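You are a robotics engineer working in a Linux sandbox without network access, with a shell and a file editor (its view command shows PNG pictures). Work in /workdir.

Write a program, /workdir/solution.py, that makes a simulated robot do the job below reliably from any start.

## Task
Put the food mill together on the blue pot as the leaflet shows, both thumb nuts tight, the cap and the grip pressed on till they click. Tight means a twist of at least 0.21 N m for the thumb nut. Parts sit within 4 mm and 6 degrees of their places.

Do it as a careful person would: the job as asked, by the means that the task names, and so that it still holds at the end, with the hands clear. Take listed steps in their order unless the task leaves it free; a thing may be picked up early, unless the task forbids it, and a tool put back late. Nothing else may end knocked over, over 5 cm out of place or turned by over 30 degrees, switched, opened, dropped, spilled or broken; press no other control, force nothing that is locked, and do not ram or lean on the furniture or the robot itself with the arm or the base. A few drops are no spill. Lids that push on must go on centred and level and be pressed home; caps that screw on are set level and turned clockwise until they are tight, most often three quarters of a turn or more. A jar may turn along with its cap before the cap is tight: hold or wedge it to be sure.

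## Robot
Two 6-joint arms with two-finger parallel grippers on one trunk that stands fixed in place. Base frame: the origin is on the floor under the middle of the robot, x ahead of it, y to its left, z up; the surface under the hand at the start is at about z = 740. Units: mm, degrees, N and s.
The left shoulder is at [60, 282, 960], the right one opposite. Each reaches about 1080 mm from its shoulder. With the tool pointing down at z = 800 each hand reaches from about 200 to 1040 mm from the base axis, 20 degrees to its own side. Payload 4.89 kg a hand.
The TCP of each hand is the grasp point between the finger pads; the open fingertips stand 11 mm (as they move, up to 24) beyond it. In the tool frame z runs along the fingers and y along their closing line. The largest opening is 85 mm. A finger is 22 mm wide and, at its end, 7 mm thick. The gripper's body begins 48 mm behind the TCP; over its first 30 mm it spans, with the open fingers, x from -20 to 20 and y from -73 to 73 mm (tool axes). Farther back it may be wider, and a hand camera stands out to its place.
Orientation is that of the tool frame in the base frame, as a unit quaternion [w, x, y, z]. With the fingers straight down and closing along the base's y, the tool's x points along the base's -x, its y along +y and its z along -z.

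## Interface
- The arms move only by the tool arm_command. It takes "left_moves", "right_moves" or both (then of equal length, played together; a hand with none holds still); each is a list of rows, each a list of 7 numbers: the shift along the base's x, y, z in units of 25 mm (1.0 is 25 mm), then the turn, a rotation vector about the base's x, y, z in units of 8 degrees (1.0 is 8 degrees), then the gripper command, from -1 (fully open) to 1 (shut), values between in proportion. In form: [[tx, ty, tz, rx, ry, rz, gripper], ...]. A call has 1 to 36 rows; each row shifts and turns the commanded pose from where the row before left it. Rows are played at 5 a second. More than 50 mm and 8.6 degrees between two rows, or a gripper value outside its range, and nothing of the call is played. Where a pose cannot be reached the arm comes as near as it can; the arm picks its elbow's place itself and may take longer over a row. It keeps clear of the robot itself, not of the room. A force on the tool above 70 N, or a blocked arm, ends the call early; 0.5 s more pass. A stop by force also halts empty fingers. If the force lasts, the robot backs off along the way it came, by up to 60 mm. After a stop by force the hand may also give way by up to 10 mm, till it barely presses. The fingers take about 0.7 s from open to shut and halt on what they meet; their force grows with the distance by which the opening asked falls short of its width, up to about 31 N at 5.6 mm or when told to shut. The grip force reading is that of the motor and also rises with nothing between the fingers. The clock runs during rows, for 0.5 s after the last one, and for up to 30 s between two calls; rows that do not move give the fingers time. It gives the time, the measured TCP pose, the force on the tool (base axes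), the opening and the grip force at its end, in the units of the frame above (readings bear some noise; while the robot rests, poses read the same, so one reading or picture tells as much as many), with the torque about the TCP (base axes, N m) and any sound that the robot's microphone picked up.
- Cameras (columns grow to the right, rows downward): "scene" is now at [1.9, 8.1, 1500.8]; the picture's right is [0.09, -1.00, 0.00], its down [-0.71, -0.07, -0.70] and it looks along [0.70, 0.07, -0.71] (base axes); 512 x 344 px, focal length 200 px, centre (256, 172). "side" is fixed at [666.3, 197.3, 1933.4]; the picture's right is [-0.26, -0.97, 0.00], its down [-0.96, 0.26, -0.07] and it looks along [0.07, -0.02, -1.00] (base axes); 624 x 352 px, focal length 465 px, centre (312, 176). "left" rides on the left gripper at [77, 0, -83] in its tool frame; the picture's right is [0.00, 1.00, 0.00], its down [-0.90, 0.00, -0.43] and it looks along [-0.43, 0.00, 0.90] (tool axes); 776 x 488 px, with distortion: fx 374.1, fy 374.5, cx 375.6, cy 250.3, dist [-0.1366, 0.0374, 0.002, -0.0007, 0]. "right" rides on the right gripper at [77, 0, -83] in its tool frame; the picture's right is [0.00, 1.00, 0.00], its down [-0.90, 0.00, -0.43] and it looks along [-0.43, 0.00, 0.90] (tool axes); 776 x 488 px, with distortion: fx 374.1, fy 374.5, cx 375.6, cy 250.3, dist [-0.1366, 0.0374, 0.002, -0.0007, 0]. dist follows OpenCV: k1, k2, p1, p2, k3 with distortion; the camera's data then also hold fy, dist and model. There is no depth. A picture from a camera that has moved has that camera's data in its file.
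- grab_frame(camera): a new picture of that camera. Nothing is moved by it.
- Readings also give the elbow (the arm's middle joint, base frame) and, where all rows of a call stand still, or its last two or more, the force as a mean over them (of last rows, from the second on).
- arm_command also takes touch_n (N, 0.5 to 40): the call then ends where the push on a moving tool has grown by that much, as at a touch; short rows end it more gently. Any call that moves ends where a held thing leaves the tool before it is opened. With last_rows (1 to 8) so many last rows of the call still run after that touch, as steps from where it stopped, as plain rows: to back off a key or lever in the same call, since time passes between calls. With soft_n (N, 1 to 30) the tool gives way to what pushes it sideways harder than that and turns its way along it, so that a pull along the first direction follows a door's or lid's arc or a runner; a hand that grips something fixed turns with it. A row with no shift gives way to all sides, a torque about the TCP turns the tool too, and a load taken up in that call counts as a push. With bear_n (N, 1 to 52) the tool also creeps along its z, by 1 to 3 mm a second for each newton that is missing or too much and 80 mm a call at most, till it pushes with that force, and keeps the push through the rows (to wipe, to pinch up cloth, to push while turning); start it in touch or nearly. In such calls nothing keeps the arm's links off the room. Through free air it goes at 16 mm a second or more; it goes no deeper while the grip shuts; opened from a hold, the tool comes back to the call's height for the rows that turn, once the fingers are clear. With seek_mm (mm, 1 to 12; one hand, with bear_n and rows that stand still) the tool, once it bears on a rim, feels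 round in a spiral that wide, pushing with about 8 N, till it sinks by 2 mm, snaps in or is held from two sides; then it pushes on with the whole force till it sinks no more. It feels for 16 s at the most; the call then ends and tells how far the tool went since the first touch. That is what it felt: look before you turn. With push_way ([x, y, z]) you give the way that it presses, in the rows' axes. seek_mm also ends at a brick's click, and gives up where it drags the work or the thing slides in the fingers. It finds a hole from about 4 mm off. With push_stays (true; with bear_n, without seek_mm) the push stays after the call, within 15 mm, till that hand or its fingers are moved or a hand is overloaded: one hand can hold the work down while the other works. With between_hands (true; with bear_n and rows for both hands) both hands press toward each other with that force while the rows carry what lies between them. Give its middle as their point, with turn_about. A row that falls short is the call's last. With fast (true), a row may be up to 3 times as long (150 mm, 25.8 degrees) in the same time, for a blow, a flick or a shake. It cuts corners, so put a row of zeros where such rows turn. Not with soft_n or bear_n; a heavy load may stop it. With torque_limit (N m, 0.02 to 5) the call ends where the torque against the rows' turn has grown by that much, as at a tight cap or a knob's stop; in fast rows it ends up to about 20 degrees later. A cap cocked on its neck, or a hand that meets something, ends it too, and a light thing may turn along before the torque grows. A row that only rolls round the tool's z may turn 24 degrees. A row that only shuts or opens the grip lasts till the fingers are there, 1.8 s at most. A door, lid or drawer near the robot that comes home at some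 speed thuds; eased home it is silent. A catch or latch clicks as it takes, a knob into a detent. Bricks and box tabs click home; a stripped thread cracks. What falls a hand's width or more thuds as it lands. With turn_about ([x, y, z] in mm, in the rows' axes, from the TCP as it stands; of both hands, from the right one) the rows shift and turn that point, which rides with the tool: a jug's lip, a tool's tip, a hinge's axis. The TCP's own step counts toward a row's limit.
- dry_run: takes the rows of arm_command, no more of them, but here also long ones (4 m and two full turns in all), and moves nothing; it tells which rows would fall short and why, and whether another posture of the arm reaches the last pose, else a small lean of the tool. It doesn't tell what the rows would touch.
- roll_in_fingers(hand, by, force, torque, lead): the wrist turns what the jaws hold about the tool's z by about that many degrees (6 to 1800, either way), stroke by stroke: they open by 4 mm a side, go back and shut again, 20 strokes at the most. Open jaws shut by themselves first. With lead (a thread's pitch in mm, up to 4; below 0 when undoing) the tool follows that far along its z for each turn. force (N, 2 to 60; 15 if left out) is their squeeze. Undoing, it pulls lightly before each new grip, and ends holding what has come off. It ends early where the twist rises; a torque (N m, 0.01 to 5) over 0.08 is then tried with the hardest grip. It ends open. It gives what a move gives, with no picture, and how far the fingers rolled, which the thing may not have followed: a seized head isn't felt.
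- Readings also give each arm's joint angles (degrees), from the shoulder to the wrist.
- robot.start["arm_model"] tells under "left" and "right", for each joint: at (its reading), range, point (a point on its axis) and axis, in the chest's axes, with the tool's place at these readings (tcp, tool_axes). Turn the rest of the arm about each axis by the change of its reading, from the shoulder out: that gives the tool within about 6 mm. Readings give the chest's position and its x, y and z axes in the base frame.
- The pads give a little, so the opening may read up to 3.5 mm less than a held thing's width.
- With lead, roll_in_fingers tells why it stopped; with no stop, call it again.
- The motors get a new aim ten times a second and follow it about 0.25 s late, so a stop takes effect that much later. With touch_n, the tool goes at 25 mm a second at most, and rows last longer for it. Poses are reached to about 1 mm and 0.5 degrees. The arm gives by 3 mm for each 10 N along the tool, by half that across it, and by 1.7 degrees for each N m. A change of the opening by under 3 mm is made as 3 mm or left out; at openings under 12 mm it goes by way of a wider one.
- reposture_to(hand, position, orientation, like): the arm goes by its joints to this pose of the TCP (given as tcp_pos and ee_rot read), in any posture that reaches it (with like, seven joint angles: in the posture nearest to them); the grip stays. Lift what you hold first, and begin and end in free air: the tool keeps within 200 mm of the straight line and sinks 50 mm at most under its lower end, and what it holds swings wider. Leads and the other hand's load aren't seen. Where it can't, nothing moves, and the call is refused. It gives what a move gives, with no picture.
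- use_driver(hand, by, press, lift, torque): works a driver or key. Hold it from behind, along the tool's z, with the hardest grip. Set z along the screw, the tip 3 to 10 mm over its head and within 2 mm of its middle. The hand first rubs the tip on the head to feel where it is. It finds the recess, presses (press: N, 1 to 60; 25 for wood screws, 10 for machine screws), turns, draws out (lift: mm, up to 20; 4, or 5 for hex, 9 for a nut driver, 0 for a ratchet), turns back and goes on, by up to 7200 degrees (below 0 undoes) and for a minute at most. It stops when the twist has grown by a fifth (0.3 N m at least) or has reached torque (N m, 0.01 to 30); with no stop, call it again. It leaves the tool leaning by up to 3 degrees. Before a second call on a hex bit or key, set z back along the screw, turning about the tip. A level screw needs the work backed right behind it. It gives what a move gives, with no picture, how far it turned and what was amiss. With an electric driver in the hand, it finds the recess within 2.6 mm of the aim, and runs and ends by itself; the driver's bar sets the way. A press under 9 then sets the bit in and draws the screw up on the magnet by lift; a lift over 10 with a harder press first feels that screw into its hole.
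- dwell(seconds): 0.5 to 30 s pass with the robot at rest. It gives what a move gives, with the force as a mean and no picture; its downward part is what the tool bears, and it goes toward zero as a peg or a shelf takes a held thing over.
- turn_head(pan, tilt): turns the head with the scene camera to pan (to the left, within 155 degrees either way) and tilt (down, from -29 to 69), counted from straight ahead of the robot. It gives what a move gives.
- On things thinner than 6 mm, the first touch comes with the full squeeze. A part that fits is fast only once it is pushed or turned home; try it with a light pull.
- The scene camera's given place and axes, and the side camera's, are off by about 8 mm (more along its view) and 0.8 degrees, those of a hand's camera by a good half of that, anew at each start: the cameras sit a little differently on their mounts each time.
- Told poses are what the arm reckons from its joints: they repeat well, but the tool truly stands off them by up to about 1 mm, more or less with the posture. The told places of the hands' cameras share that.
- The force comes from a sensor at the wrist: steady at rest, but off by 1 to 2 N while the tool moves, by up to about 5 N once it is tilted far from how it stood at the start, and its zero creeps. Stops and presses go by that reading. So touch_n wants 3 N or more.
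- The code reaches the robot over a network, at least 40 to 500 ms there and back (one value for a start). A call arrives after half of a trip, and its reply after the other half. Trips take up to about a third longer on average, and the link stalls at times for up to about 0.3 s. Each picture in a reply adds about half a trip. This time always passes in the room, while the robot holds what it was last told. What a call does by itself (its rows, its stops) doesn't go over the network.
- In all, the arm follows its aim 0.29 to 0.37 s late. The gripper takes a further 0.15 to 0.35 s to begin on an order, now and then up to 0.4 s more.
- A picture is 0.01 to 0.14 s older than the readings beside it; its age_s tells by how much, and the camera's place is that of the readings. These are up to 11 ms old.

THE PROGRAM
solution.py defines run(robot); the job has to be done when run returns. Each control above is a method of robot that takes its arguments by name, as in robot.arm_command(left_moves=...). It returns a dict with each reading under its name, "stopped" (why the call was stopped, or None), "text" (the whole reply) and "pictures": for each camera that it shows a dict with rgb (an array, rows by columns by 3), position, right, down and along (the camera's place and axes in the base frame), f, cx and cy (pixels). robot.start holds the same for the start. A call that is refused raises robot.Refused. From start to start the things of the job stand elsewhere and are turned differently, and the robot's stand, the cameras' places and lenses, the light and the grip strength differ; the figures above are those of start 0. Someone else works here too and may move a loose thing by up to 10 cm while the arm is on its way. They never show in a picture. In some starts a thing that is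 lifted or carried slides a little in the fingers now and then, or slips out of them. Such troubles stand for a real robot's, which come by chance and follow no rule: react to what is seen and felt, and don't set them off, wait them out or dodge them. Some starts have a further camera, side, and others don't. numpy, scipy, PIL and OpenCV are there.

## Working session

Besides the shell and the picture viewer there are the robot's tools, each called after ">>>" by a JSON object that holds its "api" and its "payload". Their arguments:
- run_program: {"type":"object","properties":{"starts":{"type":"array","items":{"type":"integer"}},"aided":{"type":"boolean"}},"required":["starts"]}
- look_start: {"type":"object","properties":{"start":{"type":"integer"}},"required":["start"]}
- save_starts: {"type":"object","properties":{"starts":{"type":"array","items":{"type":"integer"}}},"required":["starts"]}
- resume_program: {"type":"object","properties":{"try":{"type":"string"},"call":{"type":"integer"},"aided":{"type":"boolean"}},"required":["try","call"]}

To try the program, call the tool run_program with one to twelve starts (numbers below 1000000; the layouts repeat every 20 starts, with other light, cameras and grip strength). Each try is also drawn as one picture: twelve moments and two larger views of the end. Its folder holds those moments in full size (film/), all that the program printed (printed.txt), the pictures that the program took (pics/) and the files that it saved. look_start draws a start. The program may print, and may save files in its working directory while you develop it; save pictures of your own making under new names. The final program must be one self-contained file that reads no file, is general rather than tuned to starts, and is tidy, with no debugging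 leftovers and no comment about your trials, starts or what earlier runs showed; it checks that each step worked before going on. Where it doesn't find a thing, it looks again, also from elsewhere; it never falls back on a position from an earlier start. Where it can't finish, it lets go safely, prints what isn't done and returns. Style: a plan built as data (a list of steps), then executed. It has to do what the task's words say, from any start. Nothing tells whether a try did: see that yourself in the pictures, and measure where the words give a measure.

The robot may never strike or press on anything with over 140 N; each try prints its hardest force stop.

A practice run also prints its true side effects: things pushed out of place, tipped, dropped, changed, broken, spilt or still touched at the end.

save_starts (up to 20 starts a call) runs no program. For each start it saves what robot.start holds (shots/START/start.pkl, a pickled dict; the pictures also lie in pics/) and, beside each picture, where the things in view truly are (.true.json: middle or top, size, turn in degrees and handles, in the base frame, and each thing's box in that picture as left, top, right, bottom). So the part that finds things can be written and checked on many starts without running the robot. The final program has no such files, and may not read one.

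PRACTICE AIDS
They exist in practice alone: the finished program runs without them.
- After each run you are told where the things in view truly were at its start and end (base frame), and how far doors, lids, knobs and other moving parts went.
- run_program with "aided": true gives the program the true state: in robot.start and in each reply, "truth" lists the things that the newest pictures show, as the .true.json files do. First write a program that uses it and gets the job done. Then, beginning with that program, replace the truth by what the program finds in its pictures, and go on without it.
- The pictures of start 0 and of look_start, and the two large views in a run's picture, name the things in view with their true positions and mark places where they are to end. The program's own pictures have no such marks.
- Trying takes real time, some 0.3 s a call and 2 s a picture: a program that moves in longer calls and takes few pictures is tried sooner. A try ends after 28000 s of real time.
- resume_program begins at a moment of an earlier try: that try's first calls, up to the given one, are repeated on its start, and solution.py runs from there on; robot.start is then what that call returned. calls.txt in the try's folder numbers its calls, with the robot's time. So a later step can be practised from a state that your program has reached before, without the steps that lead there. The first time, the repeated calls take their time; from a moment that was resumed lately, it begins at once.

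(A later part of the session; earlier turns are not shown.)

```bash
cd /workdir; ls -la . src dev; cat src/10_geometry.py
```

```text
.:
total 68
drwxr-xr-x  8 agent agent  4096 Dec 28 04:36 .
drwxr-xr-x 22 root  root   4096 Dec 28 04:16 ..
drwxr-xr-x  2 agent agent  4096 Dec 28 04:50 dev
drwxr-xr-x  2 agent agent  4096 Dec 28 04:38 pics
drwxr-xr-x 31 agent agent  4096 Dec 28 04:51 runs
drwxr-xr-x 22 agent agent  4096 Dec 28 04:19 shots
-rw-r--r--  1 agent agent 30537 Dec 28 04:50 solution.py
drwxr-xr-x  2 agent agent  4096 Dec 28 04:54 src
drwxr-xr-x  3 agent agent  4096 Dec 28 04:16 start0

dev:
total 164
drwxr-xr-x 2 agent agent   4096 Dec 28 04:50 .
drwxr-xr-x 8 agent agent   4096 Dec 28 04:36 ..
-rw-r--r-- 1 agent agent   2193 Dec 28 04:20 base0.py
-rwxr-xr-x 1 agent agent    197 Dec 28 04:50 build.sh
-rw-r--r-- 1 agent agent 102785 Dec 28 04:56 cal.pkl
-rw-r--r-- 1 agent agent   1230 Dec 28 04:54 cal.py
-rw-r--r-- 1 agent agent   4674 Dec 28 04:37 dims.pkl
-rw-r--r-- 1 agent agent   4742 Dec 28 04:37 dims.py
-rw-r--r-- 1 agent agent   2545 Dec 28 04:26 dv.py
-rw-r--r-- 1 agent agent   3411 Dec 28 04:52 ld.py
-rw-r--r-- 1 agent agent    873 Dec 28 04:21 mont.py
-rw-r--r-- 1 agent agent   4531 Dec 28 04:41 shapes_param.py
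-rw-r--r-- 1 agent agent   1152 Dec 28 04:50 x_collect.py

src:
total 44
drwxr-xr-x 2 agent agent  4096 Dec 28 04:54 .
drwxr-xr-x 8 agent agent  4096 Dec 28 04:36 ..
-rw-r--r-- 1 agent agent 11092 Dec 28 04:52 10_geometry.py
-rw-r--r-- 1 agent agent  3923 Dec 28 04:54 20_shapes.py
-rw-r--r-- 1 agent agent 10189 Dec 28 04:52 30_fit.py
-rw-r--r-- 1 agent agent  4273 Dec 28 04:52 50_hand.py
import itertools
import math

import cv2
import numpy as np
from scipy import ndimage
from scipy.optimize import least_squares
from scipy.spatial.transform import Rotation


# ----------------------------------------------------------------------------------------------
# Poses: 4 x 4 matrices, in mm; angles are in degrees
# ----------------------------------------------------------------------------------------------

def shift(x=0.0, y=0.0, z=0.0):
    pose = np.eye(4)
    pose[:3, 3] = x, y, z
    return pose


def turn(x=0.0, y=0.0, z=0.0):
    """The turn by a rotation vector."""
    pose = np.eye(4)
    pose[:3, :3] = cv2.Rodrigues(np.radians([x, y, z], dtype=float))[0]
    return pose


def inv(pose):
    return np.linalg.inv(pose)


def apply(pose, points):
    return np.asarray(points, float) @ pose[:3, :3].T + pose[:3, 3]


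def unit(vectors):
    return vectors / (np.linalg.norm(vectors, axis=-1, keepdims=True) + 1e-12)


def wrap(angle):
    return (angle + 180.0) % 360.0 - 180.0


def heading(pose, axis=0):
    return math.degrees(math.atan2(pose[1, axis], pose[0, axis]))


def lean(pose):
    """The angle between a pose's z and the vertical."""
    return math.degrees(math.acos(np.clip(pose[2, 2], -1, 1)))


def offset(start, end):
    """The shift and the rotation vector that lead from one pose to another."""
    spin = Rotation.from_matrix(end[:3, :3] @ start[:3, :3].T).as_rotvec(degrees=True)
    return np.r_[end[:3, 3] - start[:3, 3], spin]


def nudged(pose, step):
    """The pose after a shift and a turn about its own origin; undoes offset()."""
    moved = turn(*step[3:]) @ pose
    moved[:3, 3] = pose[:3, 3] + step[:3]
    return moved


def raised(pose, height):
    return shift(z=height) @ pose


def apart(a, b):
    """The level distance between two poses."""
    return math.hypot(*(a[:2, 3] - b[:2, 3]))


# ----------------------------------------------------------------------------------------------
# Solids. Each tells its edges as seen from an eye, which rays it blocks, how far points are from
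# it, and gives points spread over its surface.
# ----------------------------------------------------------------------------------------------

CREASE, OUTLINE = 0.4, 1.0      # how much an edge inside a silhouette counts, and one on it
SKIN = 0.4                      # a ray is not blocked by the surface that it starts from


def spaced(a, b, step):
    """From a to b, both included, in steps no longer than `step`."""
    return np.linspace(a, b, 1 + max(1, math.ceil(np.linalg.norm(np.subtract(b, a)) / step)))


def line(a, b, step):
    a, b = np.asarray(a, float), np.asarray(b, float)
    count = max(1, round(np.linalg.norm(b - a) / step))
    share = (np.arange(count)[:, None] + 0.5) / count
    return a + share * (b - a), np.tile(unit(b - a), (count, 1))


def stack(curves):
    points, tangents, weights = zip(*curves)
    weights = [np.broadcast_to(w, len(p)) for w, p in zip(weights, points)]
    return np.vstack(points), np.vstack(tangents), np.concatenate(weights)


class Box:
    def __init__(self, xs, ys, zs, at=np.eye(4), drawn=True):
        self.low, self.high = np.array([sorted(xs), sorted(ys), sorted(zs)], float).T
        self.at, self.drawn = at, drawn

    def edges(self, eye, step):
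        facing = np.array([eye < self.low, eye > self.high])
        bounds = np.array([self.low, self.high])
        curves = []
        for axis in range(3):
            u, v = (axis + 1) % 3, (axis + 2) % 3
            for i, j in ((0, 0), (0, 1), (1, 0), (1, 1)):
                ends = bounds.copy()
                ends[:, u], ends[:, v] = bounds[i, u], bounds[j, v]
                lit = int(facing[i, u]) + int(facing[j, v])
                curves.append((*line(*ends, step), (0.0, OUTLINE, CREASE)[lit]))
        return stack(curves)

    def blocks(self, starts, ways):
        ways = np.where(np.abs(ways) < 1e-9, 1e-9, ways)
        a, b = (self.low - starts) / ways, (self.high - starts) / ways
        enter, leave = np.minimum(a, b).max(1), np.maximum(a, b).min(1)
        return (leave > SKIN) & (leave > enter + 0.05)

    def gap(self, points):
        beyond = np.maximum(self.low - points, points - self.high)
        return np.linalg.norm(np.maximum(beyond, 0), axis=-1)

    def surface(self, step):
        axes = [spaced(low, high, step) for low, high in zip(self.low, self.high)]
        points = np.stack(np.meshgrid(*axes), -1).reshape(-1, 3)
        return points[((points == self.low) | (points == self.high)).any(1)]


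class Lathe:
    """A turned solid. Its section is a loop of (radius, height) that runs up the outer side."""

    def __init__(self, section, at=np.eye(4), drawn=True):
        self.at, self.drawn = at, drawn
        self.a = np.array(section, float)
        self.b = np.roll(self.a, -1, 0)
        self.normals = unit((self.b - self.a)[:, ::-1] * [1, -1])

    def edges(self, eye, step):
        away, bearing = math.hypot(eye[0], eye[1]) + 1e-9, math.atan2(eye[1], eye[0])
        curves = []
        for k, ((r, z), (r2, z2)) in enumerate(zip(self.a, self.b)):
            before, after = self.normals[k - 1], self.normals[k]
            if r > 0:
                count = max(8, round(2 * math.pi * r / step))
                angle = np.arange(count) * 2 * math.pi / count
                cos, sin = np.cos(angle), np.sin(angle)
                sight = np.c_[eye[0] * cos + eye[1] * sin - r, np.full(count, eye[2] - z)]
                lit = (sight @ before > 0).astype(int) + (sight @ after > 0)
                weight = np.array([0.0, OUTLINE, CREASE * (before @ after < 0.8)])[lit]
                curves.append((np.c_[r * cos, r * sin, np.full(count, z)],
                               np.c_[-sin, cos, np.zeros(count)], weight))
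            if abs(after[0]) > 1e-3 and max(r, r2) > 0:
                cos = (r - after[1] * (eye[2] - z) / after[0]) / away
                for side in (-1, 1):
                    angle = bearing + side * math.acos(np.clip(cos, -1, 1))
                    out = np.array([math.cos(angle), math.sin(angle)])
                    seen = abs(cos) < 1 and after[0] > 0
                    curves.append((*line([*out * r, z], [*out * r2, z2], step), OUTLINE * seen))
        return stack(curves)

    def blocks(self, starts, ways):
        hit = np.zeros(len(starts), bool)
        rise = np.where(np.abs(ways[:, 2]) < 1e-9, 1e-9, ways[:, 2])
        for (r, z), (r2, z2) in zip(self.a, self.b):
            if z == z2:
                t = (z - starts[:, 2]) / rise
                radius = np.linalg.norm(starts[:, :2] + t[:, None] * ways[:, :2], axis=1)
                hit |= (t > SKIN) & (radius > min(r, r2)) & (radius < max(r, r2))
            elif max(r, r2) > 0:
                slope = (r2 - r) / (z2 - z)
                here = r + slope * (starts[:, 2] - z)
                a = (ways[:, :2] ** 2).sum(1) - (slope * rise) ** 2 + 1e-12
                b = (starts[:, :2] * ways[:, :2]).sum(1) - here * slope * rise
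                root = b * b - a * ((starts[:, :2] ** 2).sum(1) - here ** 2)
                for side in (-1, 1):
                    t = (side * np.sqrt(np.abs(root)) - b) / a
                    share = (starts[:, 2] + t * rise - z) / (z2 - z)
                    hit |= (root > 1e-6) & (t > SKIN) & (share > 0) & (share < 1)
        return hit

    def gap(self, points):
        flat = np.stack([np.hypot(points[..., 0], points[..., 1]), points[..., 2]], -1)[..., None, :]
        along = self.b - self.a
        share = np.clip(((flat - self.a) * along).sum(-1) / (along ** 2).sum(-1), 0, 1)
        return np.linalg.norm(flat - self.a - share[..., None] * along, axis=-1).min(-1)

    def surface(self, step):
        rings = []
        for r, z in np.vstack([spaced(a, b, step)[:-1] for a, b in zip(self.a, self.b)]):
            angle = np.linspace(0, 2 * math.pi, 2 + round(2 * math.pi * r / step))[:-1]
            rings.append(np.c_[r * np.cos(angle), r * np.sin(angle), np.full(len(angle), z)])
        return np.vstack(rings)


class Blade(Lathe):
    """A spiral plate that climbs from `low` to `high` over `sweep` degrees, starting at x."""

    def __init__(self, inner, outer, low, high, sweep):
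        super().__init__([(inner, 0), (outer, 0), (outer, high), (inner, high)])
        self.inner, self.outer, self.low, self.high = inner, outer, low, high
        self.sweep = math.radians(sweep)

    def point(self, radius, angle):
        height = self.low + (self.high - self.low) * angle / self.sweep
        return np.stack([radius * np.cos(angle), radius * np.sin(angle), height], -1)

    def edges(self, eye, step):
        angle = np.linspace(0, self.sweep, round(self.outer * self.sweep / step))
        rim = self.point(self.outer, angle)
        curves = [(rim, unit(self.point(self.outer, angle + 1e-3) - rim), OUTLINE)]
        for end in (0.0, self.sweep):
            ends = self.point(self.inner, end), self.point(self.outer, end)
            curves.append((*line(*ends, step), OUTLINE))
        return stack(curves)

    def blocks(self, starts, ways):
        hit = np.zeros(len(starts), bool)
        rise = np.where(np.abs(ways[:, 2]) < 1e-9, 1e-9, ways[:, 2])
        for height in np.linspace(self.low, self.high, 12):
            t = (height - starts[:, 2]) / rise
            x, y = (starts[:, :2] + t[:, None] * ways[:, :2]).T
            angle, radius = np.arctan2(y, x) % (2 * math.pi), np.hypot(x, y)
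            level = np.abs(self.point(1.0, angle)[:, 2] - height) < 1.3
            hit |= (t > 5) & level & (radius < self.outer) & (angle < self.sweep)
        return hit

    def surface(self, step):
        return np.vstack([self.point(r, spaced(0.0, self.sweep, step / r))
                          for r in spaced(self.inner, self.outer, step)])


class Lines:
    """Straight edges that are always in sight, with no body behind them."""
    at, drawn = np.eye(4), True

    def __init__(self, ends):
        self.ends = ends

    def edges(self, eye, step):
        return stack([(*line(a, b, step), OUTLINE) for a, b in self.ends])

    def blocks(self, starts, ways):
        return np.zeros(len(starts), bool)

    def surface(self, step):
        return np.vstack([spaced(a, b, step) for a, b in self.ends])


def rod(radius, low, high, **more):
    return Lathe([(0, low), (radius, low), (radius, high), (0, high)], **more)


def tube(inner, outer, height, **more):
    return Lathe([(inner, 0), (outer, 0), (outer, height), (inner, height)], **more)


def surface(solids, step):
    return np.vstack([apply(solid.at, solid.surface(step)) for solid in solids])


def blocked(solids, pose, points, eye):
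    """Which of the points do these solids, standing at `pose`, hide from the eye?"""
    hidden = np.zeros(len(points), bool)
    for solid in solids:
        back = inv(pose @ solid.at)
        starts = apply(back, points)
        hidden |= solid.blocks(starts, unit(apply(back, eye) - starts))
    return hidden


def gap(solids, pose, points):
    return np.min([solid.gap(apply(inv(pose @ solid.at), points)) for solid in solids], 0)
```

```bash
cd /workdir; cat src/20_shapes.py; cat src/30_fit.py
```

```text
# ----------------------------------------------------------------------------------------------
# The shapes of the hand and of the things. A part's origin is under its axis, at its foot.
# ----------------------------------------------------------------------------------------------

TABLE = 740.0
OPEN = 85.2
SIDES = (-1, 1)
TOLD_MOUNT = shift(76.9, 0, -83.8) @ turn(y=-25.53) @ turn(z=90)     # the camera, in the tool's frame


def tip_reach(width):
    """How far the fingertips stand beyond the TCP at an opening."""
    return math.sqrt(57.15 ** 2 - (width / 2 - 5.2) ** 2) - 32.6


PADP = [43.06, 43.06, 49.73, 9.6, 0]
def pad_outline(shank):
    """The sharp edges of the open fingers in their camera; of the outer ones, `shank` mm."""
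    ends = []
    for side in SIDES:
        inner, inner2, outer = side * PADP[0], side * PADP[1], side * PADP[2]
        ends += [((-11.07, inner, -25), (-11.07, inner, 7.5)), ((-7, inner2, 11.5), (7, inner2, 11.5)),
                 ((10.3, inner + side, PADP[3]), (10.3, outer - side, PADP[3])),
                 ((11.07, outer, 7.5), (11.07, outer, 7.5 - shank))]
    return [Lines(ends)]


def hand_solids(width):
    """What of the hand its own camera sees, a little oversize."""
    tip, half = tip_reach(width), width / 2
    solids = [Box((-30, 30), (-75, 75), (-80, -47))]
    for side in SIDES:
        for wide, near, far, back, front in ((11.7, -0.3, 8, tip - 38, tip + 1.2),
                                             (9, 7, 17, tip - 40, tip - 8),
                                             (19, -0.3, 42, -50, tip - 37)):
            solids.append(Box((-wide, wide), (side * (half + near), side * (half + far)), (back, front)))
    return solids


def along_x(y, z):
    return shift(0, y, z) @ turn(y=90)


def along_y(x, z):
    return shift(x, 0, z) @ turn(x=-90)


SHAPES = {
    "leaflet": [Box((-210, 210), (0, 323), (-0.5, 0), at=shift(z=1.5) @ turn(x=55))],
    "pot": [
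        Lathe([(0, 0), (85, 0), (88.5, 6), (89.5, 85), (86.5, 85), (86.5, 9), (82, 3), (0, 3)]),
        *[rod(4.5, -24, 24, at=along_y(124 * side, 72)) for side in SIDES],
        *[rod(4.5, *sorted((88 * side, 113 * side)), at=along_x(35 * y, 72))
          for side in SIDES for y in SIDES],
        *[rod(5, -8, 8, drawn=False, at=shift(119 * x, 30 * y, 72) @ turn(z=45 * x * y) @ turn(x=90))
          for x in SIDES for y in SIDES]],
    "bowl": [
        Lathe([(53, 0), (63, 0), (84, 36.7), (96.2, 36.7), (96.2, 39.8), (84.2, 39.8), (99.1, 80.5),
               (95.7, 80.5), (81, 40), (60.7, 7), (60.7, 3.5), (53, 3.5)]),
        *[Box((99 * side, 123 * side), (-13.7, 13.7), (76, 80)) for side in SIDES],
        *[rod(3, 80, 101, at=shift(110 * side)) for side in SIDES],
        Box((-8, 8), (-112, -95), (64, 72), drawn=False),
        Lathe([(0, -190), (8, -190), (11, -185), (11, -122), (8.5, -110), (0, -110)], at=along_y(0, 68))],
    "disc": [Lathe([(0, 0), (59.7, 0), (59.7, 2.8), (6, 2.8), (6, 20), (4, 23), (0, 23)])],
    "sweeper": [
        Lathe([(0, 0), (17, 0), (17, 30), (14, 34.2), (4.95, 34.2), (4.95, 89), (0, 89)]),
        Box((-3.35, 3.35), (-3.35, 3.35), (89, 106)), rod(2.5, 106, 117), Blade(17, 56, 3, 25.2, 332)],
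    "spring": [tube(7.4, 9.5, 28)],
    "collar": [tube(5.85, 14, 11.3)],
    "bar": [
        Box((-124, 124), (-12, 12), (0, 10)), tube(5.8, 12, 16),
        *[rod(3.87, 9.99, 10, at=shift(110 * side)) for side in SIDES]],
    "nut": [Lathe([(4, 0), (9, 0), (9, 6), (15.1, 6), (15.1, 15.7), (13.6, 17), (4, 17)])],
    "crank": [
        Box((-12, 12), (-12, 12), (0, 16)), Box((12, 81.5), (-8.4, 8.4), (0.4, 9.5)),
        rod(4, 9.5, 36, at=shift(70)), Box((-3.86, 3.86), (-3.86, 3.86), (15.99, 16))],
    "grip": [Lathe([(4, 0), (12, 0), (12, 28), (15.6, 32.5), (15.6, 39.3), (13.1, 43.2), (0, 46),
                    (0, 26), (4, 26)])],
    "cap": [Lathe([(0, 0), (10.9, 0), (10.9, 14.7), (8, 17.1), (0, 19)])],
}


# ----------------------------------------------------------------------------------------------
# Fitting shapes to the edges in pictures
# ----------------------------------------------------------------------------------------------

def picture_pose(picture):
    pose = shift(*picture["position"])
    axes = np.array([picture["right"], picture["down"], picture["along"]], float).T
    pose[:3, :3] = Rotation.from_matrix(axes).as_matrix()
    return pose


class View:
    """A picture from a hand's camera, with the pose of the tool and its opening at the time."""

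    def __init__(self, picture, hand, width):
        self.hand, self.width = hand, width
        self.tool = picture_pose(picture) @ inv(TOLD_MOUNT)
        self.image = cv2.GaussianBlur(picture["rgb"].astype(np.float32), (0, 0), 0.7)
        self.focal = np.array([picture["f"], picture.get("fy", picture["f"])])
        self.centre = np.array([picture["cx"], picture["cy"]])
        self.lens = picture.get("dist", np.zeros(5))
        self.open = np.ones(self.image.shape[:2], np.uint8)
        for solid in hand_solids(width):
            hull = cv2.convexHull(self.pixels(apply(self.tool, solid.surface(10))).astype(np.int32))
            cv2.fillConvexPoly(self.open, hull, 0)
        self.open = cv2.erode(self.open, np.ones((7, 7), np.uint8), borderValue=0)

    @property
    def pose(self):
        return self.tool @ self.hand.mount

    @property
    def eye(self):
        return self.pose[:3, 3]

    def pixels(self, points):
        local = apply(inv(self.pose), points)
        depth = np.maximum(local[..., 2], 1.0)
        x, y = np.clip(local[..., 0] / depth, -2, 2), np.clip(local[..., 1] / depth, -2, 2)
        k1, k2, p1, p2, k3 = self.lens
        r2 = x * x + y * y
        scale = 1 + r2 * (k1 + r2 * (k2 + r2 * k3))
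        bent = np.stack([x * scale + 2 * p1 * x * y + p2 * (r2 + 2 * x * x),
                         y * scale + 2 * p2 * x * y + p1 * (r2 + 2 * y * y)], -1)
        return bent * self.focal + self.centre

    def framed(self, pixels):
        return np.all((pixels > 3) & (pixels < np.array(self.image.shape[1::-1]) - 4), -1)

    def unhidden(self, pixels):
        """Which pixels lie in the picture and beside the hand?"""
        return self.sample(self.open, pixels, cv2.INTER_NEAREST) > 0

    def colours(self, pixels):
        return self.sample(self.image, pixels, cv2.INTER_CUBIC)

    @staticmethod
    def sample(image, pixels, method):
        grid = np.asarray(pixels if pixels.ndim == 3 else pixels[None], np.float32)
        values = cv2.remap(image, grid, None, method, borderMode=cv2.BORDER_REPLICATE)
        return values if pixels.ndim == 3 else values[0]


def edges_seen(solids, pose, eye, step):
    """The points, tangents and weights of a shape's edges that show from an eye, in its frame."""
    curves = []
    for solid in solids:
        if solid.drawn:
            points, tangents, weights = solid.edges(apply(inv(pose @ solid.at), eye), step)
            curves.append((apply(solid.at, points), tangents @ solid.at[:3, :3].T, weights))
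    points, tangents, weights = stack(curves)
    keep = weights > 0
    keep[keep] = ~blocked(solids, pose, apply(pose, points[keep]), eye)
    return points[keep], tangents[keep], weights[keep]


class Trace:
    """The visible edge points of a shape in one view. `screens` are what else may hide them."""

    def __init__(self, solids, pose, view, screens=()):
        middle = apply(pose, surface(solids[:1], 50).mean(0))
        step = 3.0 * np.linalg.norm(view.eye - middle) / view.focal[0]
        points, tangents, weights = edges_seen(solids, pose, view.eye, step)
        keep = view.framed(view.pixels(apply(pose, points)))
        for others, place in screens:
            keep[keep] = ~blocked(others, place, apply(pose, points[keep]), view.eye)
        self.view = view
        self.points, self.tangents, self.weights = points[keep], tangents[keep], weights[keep]

    def project(self, pose):
        """The edge points' pixels and the directions across the edges there."""
        points = apply(pose, self.points)
        pixels = self.view.pixels(points)
        along = unit(self.view.pixels(points + 0.1 * self.tangents @ pose[:3, :3].T) - pixels)
        return pixels, along[:, ::-1] * [1, -1]

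    def match(self, pose, reach):
        """For each point: how far across the picture's edge lies, in pixels, and how clear it is."""
        pixels, across = self.project(pose)
        if not len(pixels):
            return np.zeros(0), np.zeros(0), across
        taps = np.arange(-reach - 1.5, reach + 1.6, 0.5)
        strip = self.view.colours(pixels[:, None] + taps[None, :, None] * across[:, None])
        level = strip.mean((1, 2))[:, None] + 30.0
        slope = np.linalg.norm(strip[:, 2:] - strip[:, :-2], axis=2) / level
        left, middle, right = slope[:, :-2], slope[:, 1:-1], slope[:, 2:]
        peak = (middle >= left) & (middle > right)
        merit = peak * np.sqrt(middle) * np.exp(-0.5 * (taps[2:-2] / reach) ** 2)
        best = np.arange(len(pixels)), merit.argmax(1)
        bend = np.minimum(left[best] - 2 * middle[best] + right[best], -1e-6)
        miss = taps[2:-2][best[1]] + 0.25 * (left[best] - right[best]) / bend
        clear = np.clip((middle[best] - 0.02) / 0.10, 0, 1) * peak[best]
        return np.where(peak[best], miss, 0.0), clear, across

    def equations(self, pose, reach):
        """Weighted rows of the fit: the pull of a shift of each point, and what it misses."""
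        miss, clear, across = self.match(pose, reach)
        points = apply(pose, self.points)
        pixels = self.view.pixels(points)
        pull = np.stack([((self.view.pixels(points + 0.1 * axis) - pixels) * across).sum(1) / 0.1
                         for axis in np.eye(3)], 1)
        weight = np.sqrt(self.weights * clear) / (1 + (miss / (0.3 * reach)) ** 2)
        return points, pull * weight[:, None], miss * weight

    def support(self, pose, within=1.2):
        """The weight of the points that lie on an edge of the picture, and that of all."""
        miss, clear, _ = self.match(pose, 2.0)
        return np.array([(self.weights * clear * (np.abs(miss) < within)).sum(), self.weights.sum()])


def traces_of(solids, pose, views, screens):
    return [Trace(solids, pose, view, [(hand_solids(view.width), view.tool), *screens])
            for view in views]


def levers(points, pull, pivot, axes=np.eye(3)):
    """How the misses answer a shift along `axes` and a turn about them at `pivot`."""
    return np.c_[pull @ axes, np.radians(np.cross(points - pivot, pull)) @ axes]


def fit(solids, pose, views, slack, screens=(), reaches=(6, 3, 1.5), about=None):
    """Pulls a shape onto its edges. `slack` is how far it may be off along and about the axes of
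    the frame `about`. Returns the pose and the share of its edges that the pictures bear out."""
    about = shift(*pose[:3, 3]) if about is None else about
    axes, pivot = about[:3, :3], about[:3, 3]
    slack, moved = np.asarray(slack, float), np.zeros(6)
    for reach in reaches:
        traces = traces_of(solids, pose, views, screens)
        for _ in range(4):
            rows = [trace.equations(pose, reach) for trace in traces]
            lever = np.vstack([levers(points, pull, pivot, axes) for points, pull, _ in rows]) * slack
            miss = np.concatenate([row[2] for row in rows])
            step = np.linalg.solve(lever.T @ lever + np.eye(6), lever.T @ miss - moved)
            moved += step
            pose = about @ shift(*(step * slack)[:3]) @ turn(*(step * slack)[3:]) @ inv(about) @ pose
    good, total = sum(trace.support(pose) for trace in traces)
    return pose, good / (total + 5.0)


def seat_camera(hand, views):
    """A first calibration, from the outline of the open fingers: they are dark in every view."""
    brightest = np.max([view.image[..., 0] for view in views], 0)
    dark = brightest < 0.55 * np.median(brightest)
    outside = ndimage.distance_transform_edt(~dark) - ndimage.distance_transform_edt(dark)
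    outline = apply(views[0].tool, surface(pad_outline(4), 1.0))

    def misses(step):
        hand.mount = TOLD_MOUNT @ shift(*step)
        return ndimage.map_coordinates(outside, views[0].pixels(outline).T[::-1], order=1, mode="nearest")

    step = np.zeros(3)
    for scale in (8.0, 3.0, 1.5):
        step = least_squares(misses, step, loss="cauchy", f_scale=scale).x
    hand.mount = TOLD_MOUNT @ shift(*step)

PADSHARE = 1.0
def calibrate(hand, views, things, reaches):
    """Finds how the camera truly sits on a hand, from its fingers and from things that stand on
    the table. The things' places are refined along with that."""
    slack = np.r_[5, 5, 7, 0.5, 0.5, 0.5, [5, 5, 0, 0, 0, 5] * len(things)]
    for reach in reaches:
        traces = [(0, Trace(pad_outline(30), view.tool, view)) for view in views]
        for slot, thing in enumerate(things, 1):
            screens = [(other.solids, other.pose) for other in things if other.may_hide(thing)]
            traces += [(slot, trace) for trace in traces_of(thing.solids, thing.pose, views, screens)]
        for _ in range(3):
            normal, target = np.eye(len(slack)), np.zeros(len(slack))
            target[:6] = -offset(TOLD_MOUNT, hand.mount) / slack[:6]
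            for slot, trace in traces:
                pose = things[slot - 1].pose if slot else trace.view.tool
                points, pull, miss = trace.equations(pose, reach)
                lever = np.zeros((len(points), len(slack)))
                lever[:, 6 * slot:6 * slot + 6] = levers(points, pull, pose[:3, 3])
                lever[:, :6] = -levers(points, pull, trace.view.eye, trace.view.tool[:3, :3])
                share = 1 / max(1, len(points) / 150) if slot else PADSHARE / len(views)
                normal += share * (lever * slack).T @ (lever * slack)
                target += share * (lever * slack).T @ miss
            steps = (np.linalg.solve(normal, target) * slack).reshape(-1, 6)
            hand.mount = nudged(hand.mount, steps[0])
            for thing, step in zip(things, steps[1:]):
                thing.pose = nudged(thing.pose, step)
```

```bash
cd /workdir; cat src/50_hand.py; cat dev/ld.py; cat dev/cal.py; cat dev/x_collect.py; cat dev/build.sh; cat dev/mont.py
```

```text
# ----------------------------------------------------------------------------------------------
# The arms
# ----------------------------------------------------------------------------------------------

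DOWN = turn(y=180)
OPENINGS = (0.0, 8.8, 19.2, 29.2, 42.4, 64.4, OPEN)
GRIPPER_ORDERS = (1.0, 0.8, 0.55, 0.3, 0.0, -0.5, -1.0)


def tool_at(x, y, z, yaw=0.0):
    """The tool pointing down; with no yaw its camera is on the robot's side."""
    return shift(x, y, z) @ turn(z=yaw) @ DOWN


def between(start, end, pace, pivot=np.eye(4), long_way=False):
    """Poses from one to another, in steps that fit a row. The frame `pivot`, given in the tool's,
    goes straight, and as much of the turn as can be is made about the vertical."""
    a, b = start @ pivot, end @ pivot
    _, _, z, w = Rotation.from_matrix(b[:3, :3] @ a[:3, :3].T).as_quat()
    spin = wrap(2 * math.degrees(math.atan2(z, w)))
    spin -= math.copysign(360, spin) * long_way
    rest = offset(a, turn(z=-spin) @ b)[3:]
    way = b[:3, 3] - a[:3, 3]
    angle = math.hypot(spin, np.linalg.norm(rest))
    length = np.linalg.norm(way) + math.radians(angle) * np.linalg.norm(pivot[:3, 3])
    count = max(1, math.ceil(max(length / pace, angle / 8)))
    return [nudged(nudged(a, np.r_[way, rest] * k / count), np.r_[0, 0, 0, 0, 0, spin * k / count])
            @ inv(pivot) for k in range(1, count + 1)]


class Hand:
    """One arm: its readings, the pose that it was last told (`aim`), and its camera."""

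    def __init__(self, robot, name):
        self.robot, self.name = robot, name
        self.side = 1 if name == "left" else -1
        self.base = np.array([60.0, 420.0 * self.side, 960.0])
        self.mount = TOLD_MOUNT
        self.read(robot.start)
        self.aim, self.opening = self.pose, OPEN

    def read(self, reply):
        w, x, y, z = reply[self.name + "_ee_rot"]
        self.pose = shift(*reply[self.name + "_tcp_pos"])
        self.pose[:3, :3] = Rotation.from_quat([x, y, z, w]).as_matrix()
        self.width = float(np.clip(reply[self.name + "_width"], 0, OPEN))
        self.force = np.array(reply[self.name + "_wrist_force"], float)
        self.torque = np.array(reply[self.name + "_wrist_torque"], float)
        self.reply = reply

    def wrist(self, tool):
        """For a pose of the tool: the centres of the wrist's joints, from the tool toward the
        forearm, and the angle of the last joint."""
        last = tool[:3, 3] - 242.1 * tool[:3, 2]
        x, y = (last - self.base)[:2]
        bearing = math.atan2(y, x) + self.side * math.asin(134.2 / max(math.hypot(x, y), 135.0))
        across = np.array([-math.sin(bearing), math.cos(bearing), 0.0])
        ahead = unit(np.cross(tool[:3, 2], across))
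        middle = last - 100.0 * ahead
        roll = math.degrees(math.atan2(ahead @ tool[:3, 1], -ahead @ tool[:3, 0]))
        return np.array([last, middle, middle + 134.2 * self.side * across]), roll

    def spare(self, tool):
        """By how many mm the arm could stretch further at this pose; below 0 if it can't take it."""
        joints, roll = self.wrist(tool)
        stretch = np.linalg.norm(joints[2] - self.base)
        return min(806 - stretch, stretch - 250, 10 * (168 - abs(roll)))

    def play(self, poses, opening=None, **options):
        """Runs through the poses, a row each. Returns why it was stopped, or None."""
        self.opening = self.opening if opening is None else opening
        order = float(np.interp(self.opening, OPENINGS, GRIPPER_ORDERS))
        for first in range(0, len(poses), 36):
            path = [self.aim, *poses[first:first + 36]]
            rows = [[*map(float, offset(a, b) / [25, 25, 25, 8, 8, 8]), order]
                    for a, b in zip(path, path[1:])]
            self.read(self.robot.arm_command(**{self.name + "_moves": rows}, **options))
            self.aim = path[-1]
            if self.reply["stopped"] or "bear_n" in options:
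                self.aim = self.pose
                return self.reply["stopped"]
        return None

    def move(self, goal, pace=45.0, **options):
        return self.play(between(self.aim, goal, pace), **options)

    def look(self):
        return View(self.robot.grab_frame(camera=self.name)["pictures"][self.name], self, self.width)
import glob, pickle, json, sys, types, os
import numpy as np
np.set_printoptions(precision=2, suppress=True, linewidth=200)
sys.path.insert(0, '/workdir/dev')
import dv
exec(''.join(open(f).read() for f in sorted(glob.glob('/workdir/src/*.py'))))
NOM = shift(77, 0, -83.7) @ np.array([[0, -.9024, -.4309, 0], [1, 0, 0, 0], [0, -.4309, .9024, 0], [0, 0, 0, 1]])
NOM[:3, :3] = Rotation.from_matrix(NOM[:3, :3]).as_matrix()
class FH:
    def __init__(s, name, mount): s.name = name; s.told_mount = mount.copy(); s.mount = mount.copy()
def told_mount0(h):
    d = pickle.load(open('/workdir/shots/0/start.pkl', 'rb'))
    T = shift(*d[h + '_tcp_pos']); T[:3, :3] = Rotation.from_matrix(np.array(d['arm_model'][h]['tool_axes']).T).as_matrix()
    return inv(T) @ picture_pose(d['pictures'][h])
NAMES = {'blue enamel pot': 'pot', 'food mill bowl': 'bowl', 'sieve disc': 'disc', 'spiral sweeper': 'sweeper', 'coil spring': 'spring', 'white collar': 'collar',
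         'cross bar': 'bar', 'red crank': 'crank', 'thumb nut': 'nut', 'wooden grip': 'grip', 'red cap': 'cap', 'leaflet': 'leaflet'}
def true_pose(t):
    n = NAMES[t['name']]; c = t['centre']
    if n == 'grip' and t['tilt'] > 45:
        return None
    P = shift(*c) @ turn(z=t['yaw']) @ shift(z=-t['size'][2] / 2)
    if abs(P[2, 3] - 740) < 1.1: P[2, 3] = 740
    if n == 'bowl': P = P @ shift(y=45)
    if n == 'crank': P = P @ shift(x=-35)
    return P
def draw(view, items, box=None, s=3):
    im = cv2.resize(view.image.clip(0, 255).astype(np.uint8), None, fx=s, fy=s, interpolation=cv2.INTER_CUBIC)
    allp = []
    for solids, pose, *scr in items:
        t = Trace(solids, pose, view, scr[0] if scr else []); px, _ = t.project(pose); allp.append(px)
        for p, w in zip(px, t.weights): cv2.circle(im, tuple(((p + .5) * s * 16 - 8).astype(int)), 14, (0, 255, 0) if w > .9 else (255, 0, 255), -1, cv2.LINE_AA, 4)
    if box == 'auto':
        a = np.vstack(allp); box = np.r_[a.min(0) - 8, a.max(0) + 8].clip(0, None) if len(a) else None
    if box is not None: b = (np.array(box) * s).astype(int); im = im[b[1]:b[3], b[0]:b[2]]
    return im
RECS = sorted(glob.glob('/workdir/runs/00[56]_*/rec.pkl'), key=lambda f: int(f.split('start')[1].split('/')[0]))
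def true_pose(t):
    n = NAMES[t['name']]; c = t['centre']
    if n == 'grip' and t['tilt'] > 45:
        return shift(*c) @ turn(z=t['yaw']) @ turn(y=-t['tilt']) @ shift(z=-23)
    P = shift(*c) @ turn(z=t['yaw']) @ shift(z=-t['size'][2] / 2)
    if abs(P[2, 3] - 740) < 1.1: P[2, 3] = 740
    if n == 'bowl': P = P @ shift(y=45)
    if n == 'crank': P = P @ shift(x=-35)
    if n == 'leaflet': P = shift(c[0], c[1], 740) @ turn(z=t['yaw']) @ shift(y=-92)
    return P
def load_rec(f):
    r = pickle.load(open(f, 'rb'))
    hands = {h: FH(h, TOLD_MOUNT) for h in ('left', 'right')}
    views = [View(x['pic'], hands[x['hand']], 85.2) for x in r]
    truth = {}
    for x in r[:8]:
        for t in x['truth']:
            n = NAMES[t['name']]
            if n == 'nut':
                if 'nut' in truth and apart(truth['nut'], true_pose(t)) > 5: n = 'nut2'
            truth[n] = true_pose(t)
    return hands, views, truth

RECS7 = sorted(glob.glob('/workdir/runs/007_*/rec.pkl'))
class Th:
    def __init__(s,n,p): s.name=n; s.solids=SHAPES[n.rstrip('2')]; s.pose=p.copy()
    def may_hide(s,o): return s is not o and s.name in('pot','bowl','sweeper') and apart(s.pose,o.pose)<300
exec(open('/workdir/dev/ld.py').read())
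import time
res={}; M=[]; D=[]
for f in RECS7+RECS:
    hands,views,truth=load_rec(f)
    for h,H in hands.items():
        V=[v for v in views if v.hand.name==h]; n=4 if f in RECS7 else 3
        seat_camera(H,V[:n]); m0=H.mount
        th=[Th(n,p) for n,p in truth.items() if n not in('grip','leaflet')]
        PADSHARE=1.
        calibrate(H,V[:n],th,(10,6,4,2.5,1.5)); m1=H.mount
        res[f,h]=(H.mount,{t.name:t.pose for t in th})
        ms=[]
        for a,b in pad_outline(30)[0].ends:
            q=[Trace([Lines([(a,b)])],v.tool,v).match(v.tool,3) for v in V]
            ms.append(np.median(np.concatenate([m[c>.3] for m,c,_ in q]+[[0]])))
        PADSHARE=0
        calibrate(H,V,th,(3,2,1.5,1.5))
        e=np.array([offset(truth[t.name],t.pose)[:2] for t in th])
        M.append(ms); D.append(np.r_[offset(m1,m0)[:3],offset(H.mount,m1)])
        if abs(np.array(ms)).max()>1 or abs(D[-1][3:6]).max()>1.5: print(f[-11:-8],h[0],offset(TOLD_MOUNT,H.mount),D[-1],np.median(e,0),np.array(ms).round(1))
print(np.median(M,0),np.std(M,0)); print(np.median(D[:24],0),np.std(D[:24],0));print(np.median(D[24:],0),np.std(D[24:],0))
pickle.dump(res,open('/workdir/dev/cal.pkl','wb'))

import pickle
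def run(robot):
    hands = {h: Hand(robot, h) for h in ('left', 'right')}
    rec = []
    def go(h, T):
        H = hands[h]
        H.move(T)
        o = robot.grab_frame(camera=h)
        rec.append(dict(hand=h, pose=H.pose, aim=H.aim, w=H.width, truth=o['truth'], pic=o['pictures'][h], text=H.reply['text']))
    for x, y, z, yaw in [(600, -170, 1100, 0), (790, -200, 1100, 30), (760, -250, 1060, -45), (600, -330, 1100, 0)]:
        go('right', tool_at(x, y, z, yaw))
    for x, y, z, yaw in [(600, 330, 1100, 0), (790, 480, 1100, 30), (760, 290, 1060, -45), (790, 200, 1100, 0)]:
        go('left', tool_at(x, y, z, yaw))
    for x, y, z, yaw in [(740, 200, 1020, 100), (740, 300, 1020, 0), (740, 300, 1020, -100)]:
        go('left', tool_at(x, y, z, yaw))
    hands['left'].move(tool_at(600, 450, 1100))
    for x, y, z, yaw in [(720, -160, 1000, 100), (720, -100, 1000, 0), (720, -60, 1000, -100)]:
        go('right', tool_at(x, y, z, yaw))
    pickle.dump(rec, open('rec.pkl', 'wb'))
    o = robot.dry_run(left_moves=[[20, 0, -4, 0, 0, 0, -1]]); print(o)
    o = robot.dry_run(left_moves=[[2, 0, -4, 0, 0, 0, -1]]); print(o)
#!/bin/bash
# usage: dev/build.sh [extra files]  -> solution.py
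cd /workdir && cat src/*.py "$@" > solution.py && python3 -c "import ast;ast.parse(open('solution.py').read())" && wc -l solution.py
import sys
from PIL import Image, ImageDraw
import argparse
ap=argparse.ArgumentParser(); ap.add_argument('out'); ap.add_argument('files',nargs='+'); ap.add_argument('-c',type=int,default=2); ap.add_argument('-s',type=float,default=1); ap.add_argument('-r',action='store_true'); ap.add_argument('--crop',default=None)
a=ap.parse_args()
ims=[]
for f in a.files:
    im=Image.open(f).convert('RGB')
    if a.crop: im=im.crop(tuple(map(int,a.crop.split(','))))
    if a.r: im=im.rotate(180)
    im=im.resize((int(im.width*a.s),int(im.height*a.s)),Image.LANCZOS if a.s<1 else Image.BICUBIC)
    ImageDraw.Draw(im).text((3,3),'/'.join(f.split('/')[-3:]),fill=(255,255,0))
    ims.append(im)
w=max(i.width for i in ims);h=max(i.height for i in ims)
W=Image.new('RGB',(w*a.c,h*((len(ims)+a.c-1)//a.c)))
for k,im in enumerate(ims): W.paste(im,((k%a.c)*w,(k//a.c)*h))
W.save(a.out)
```

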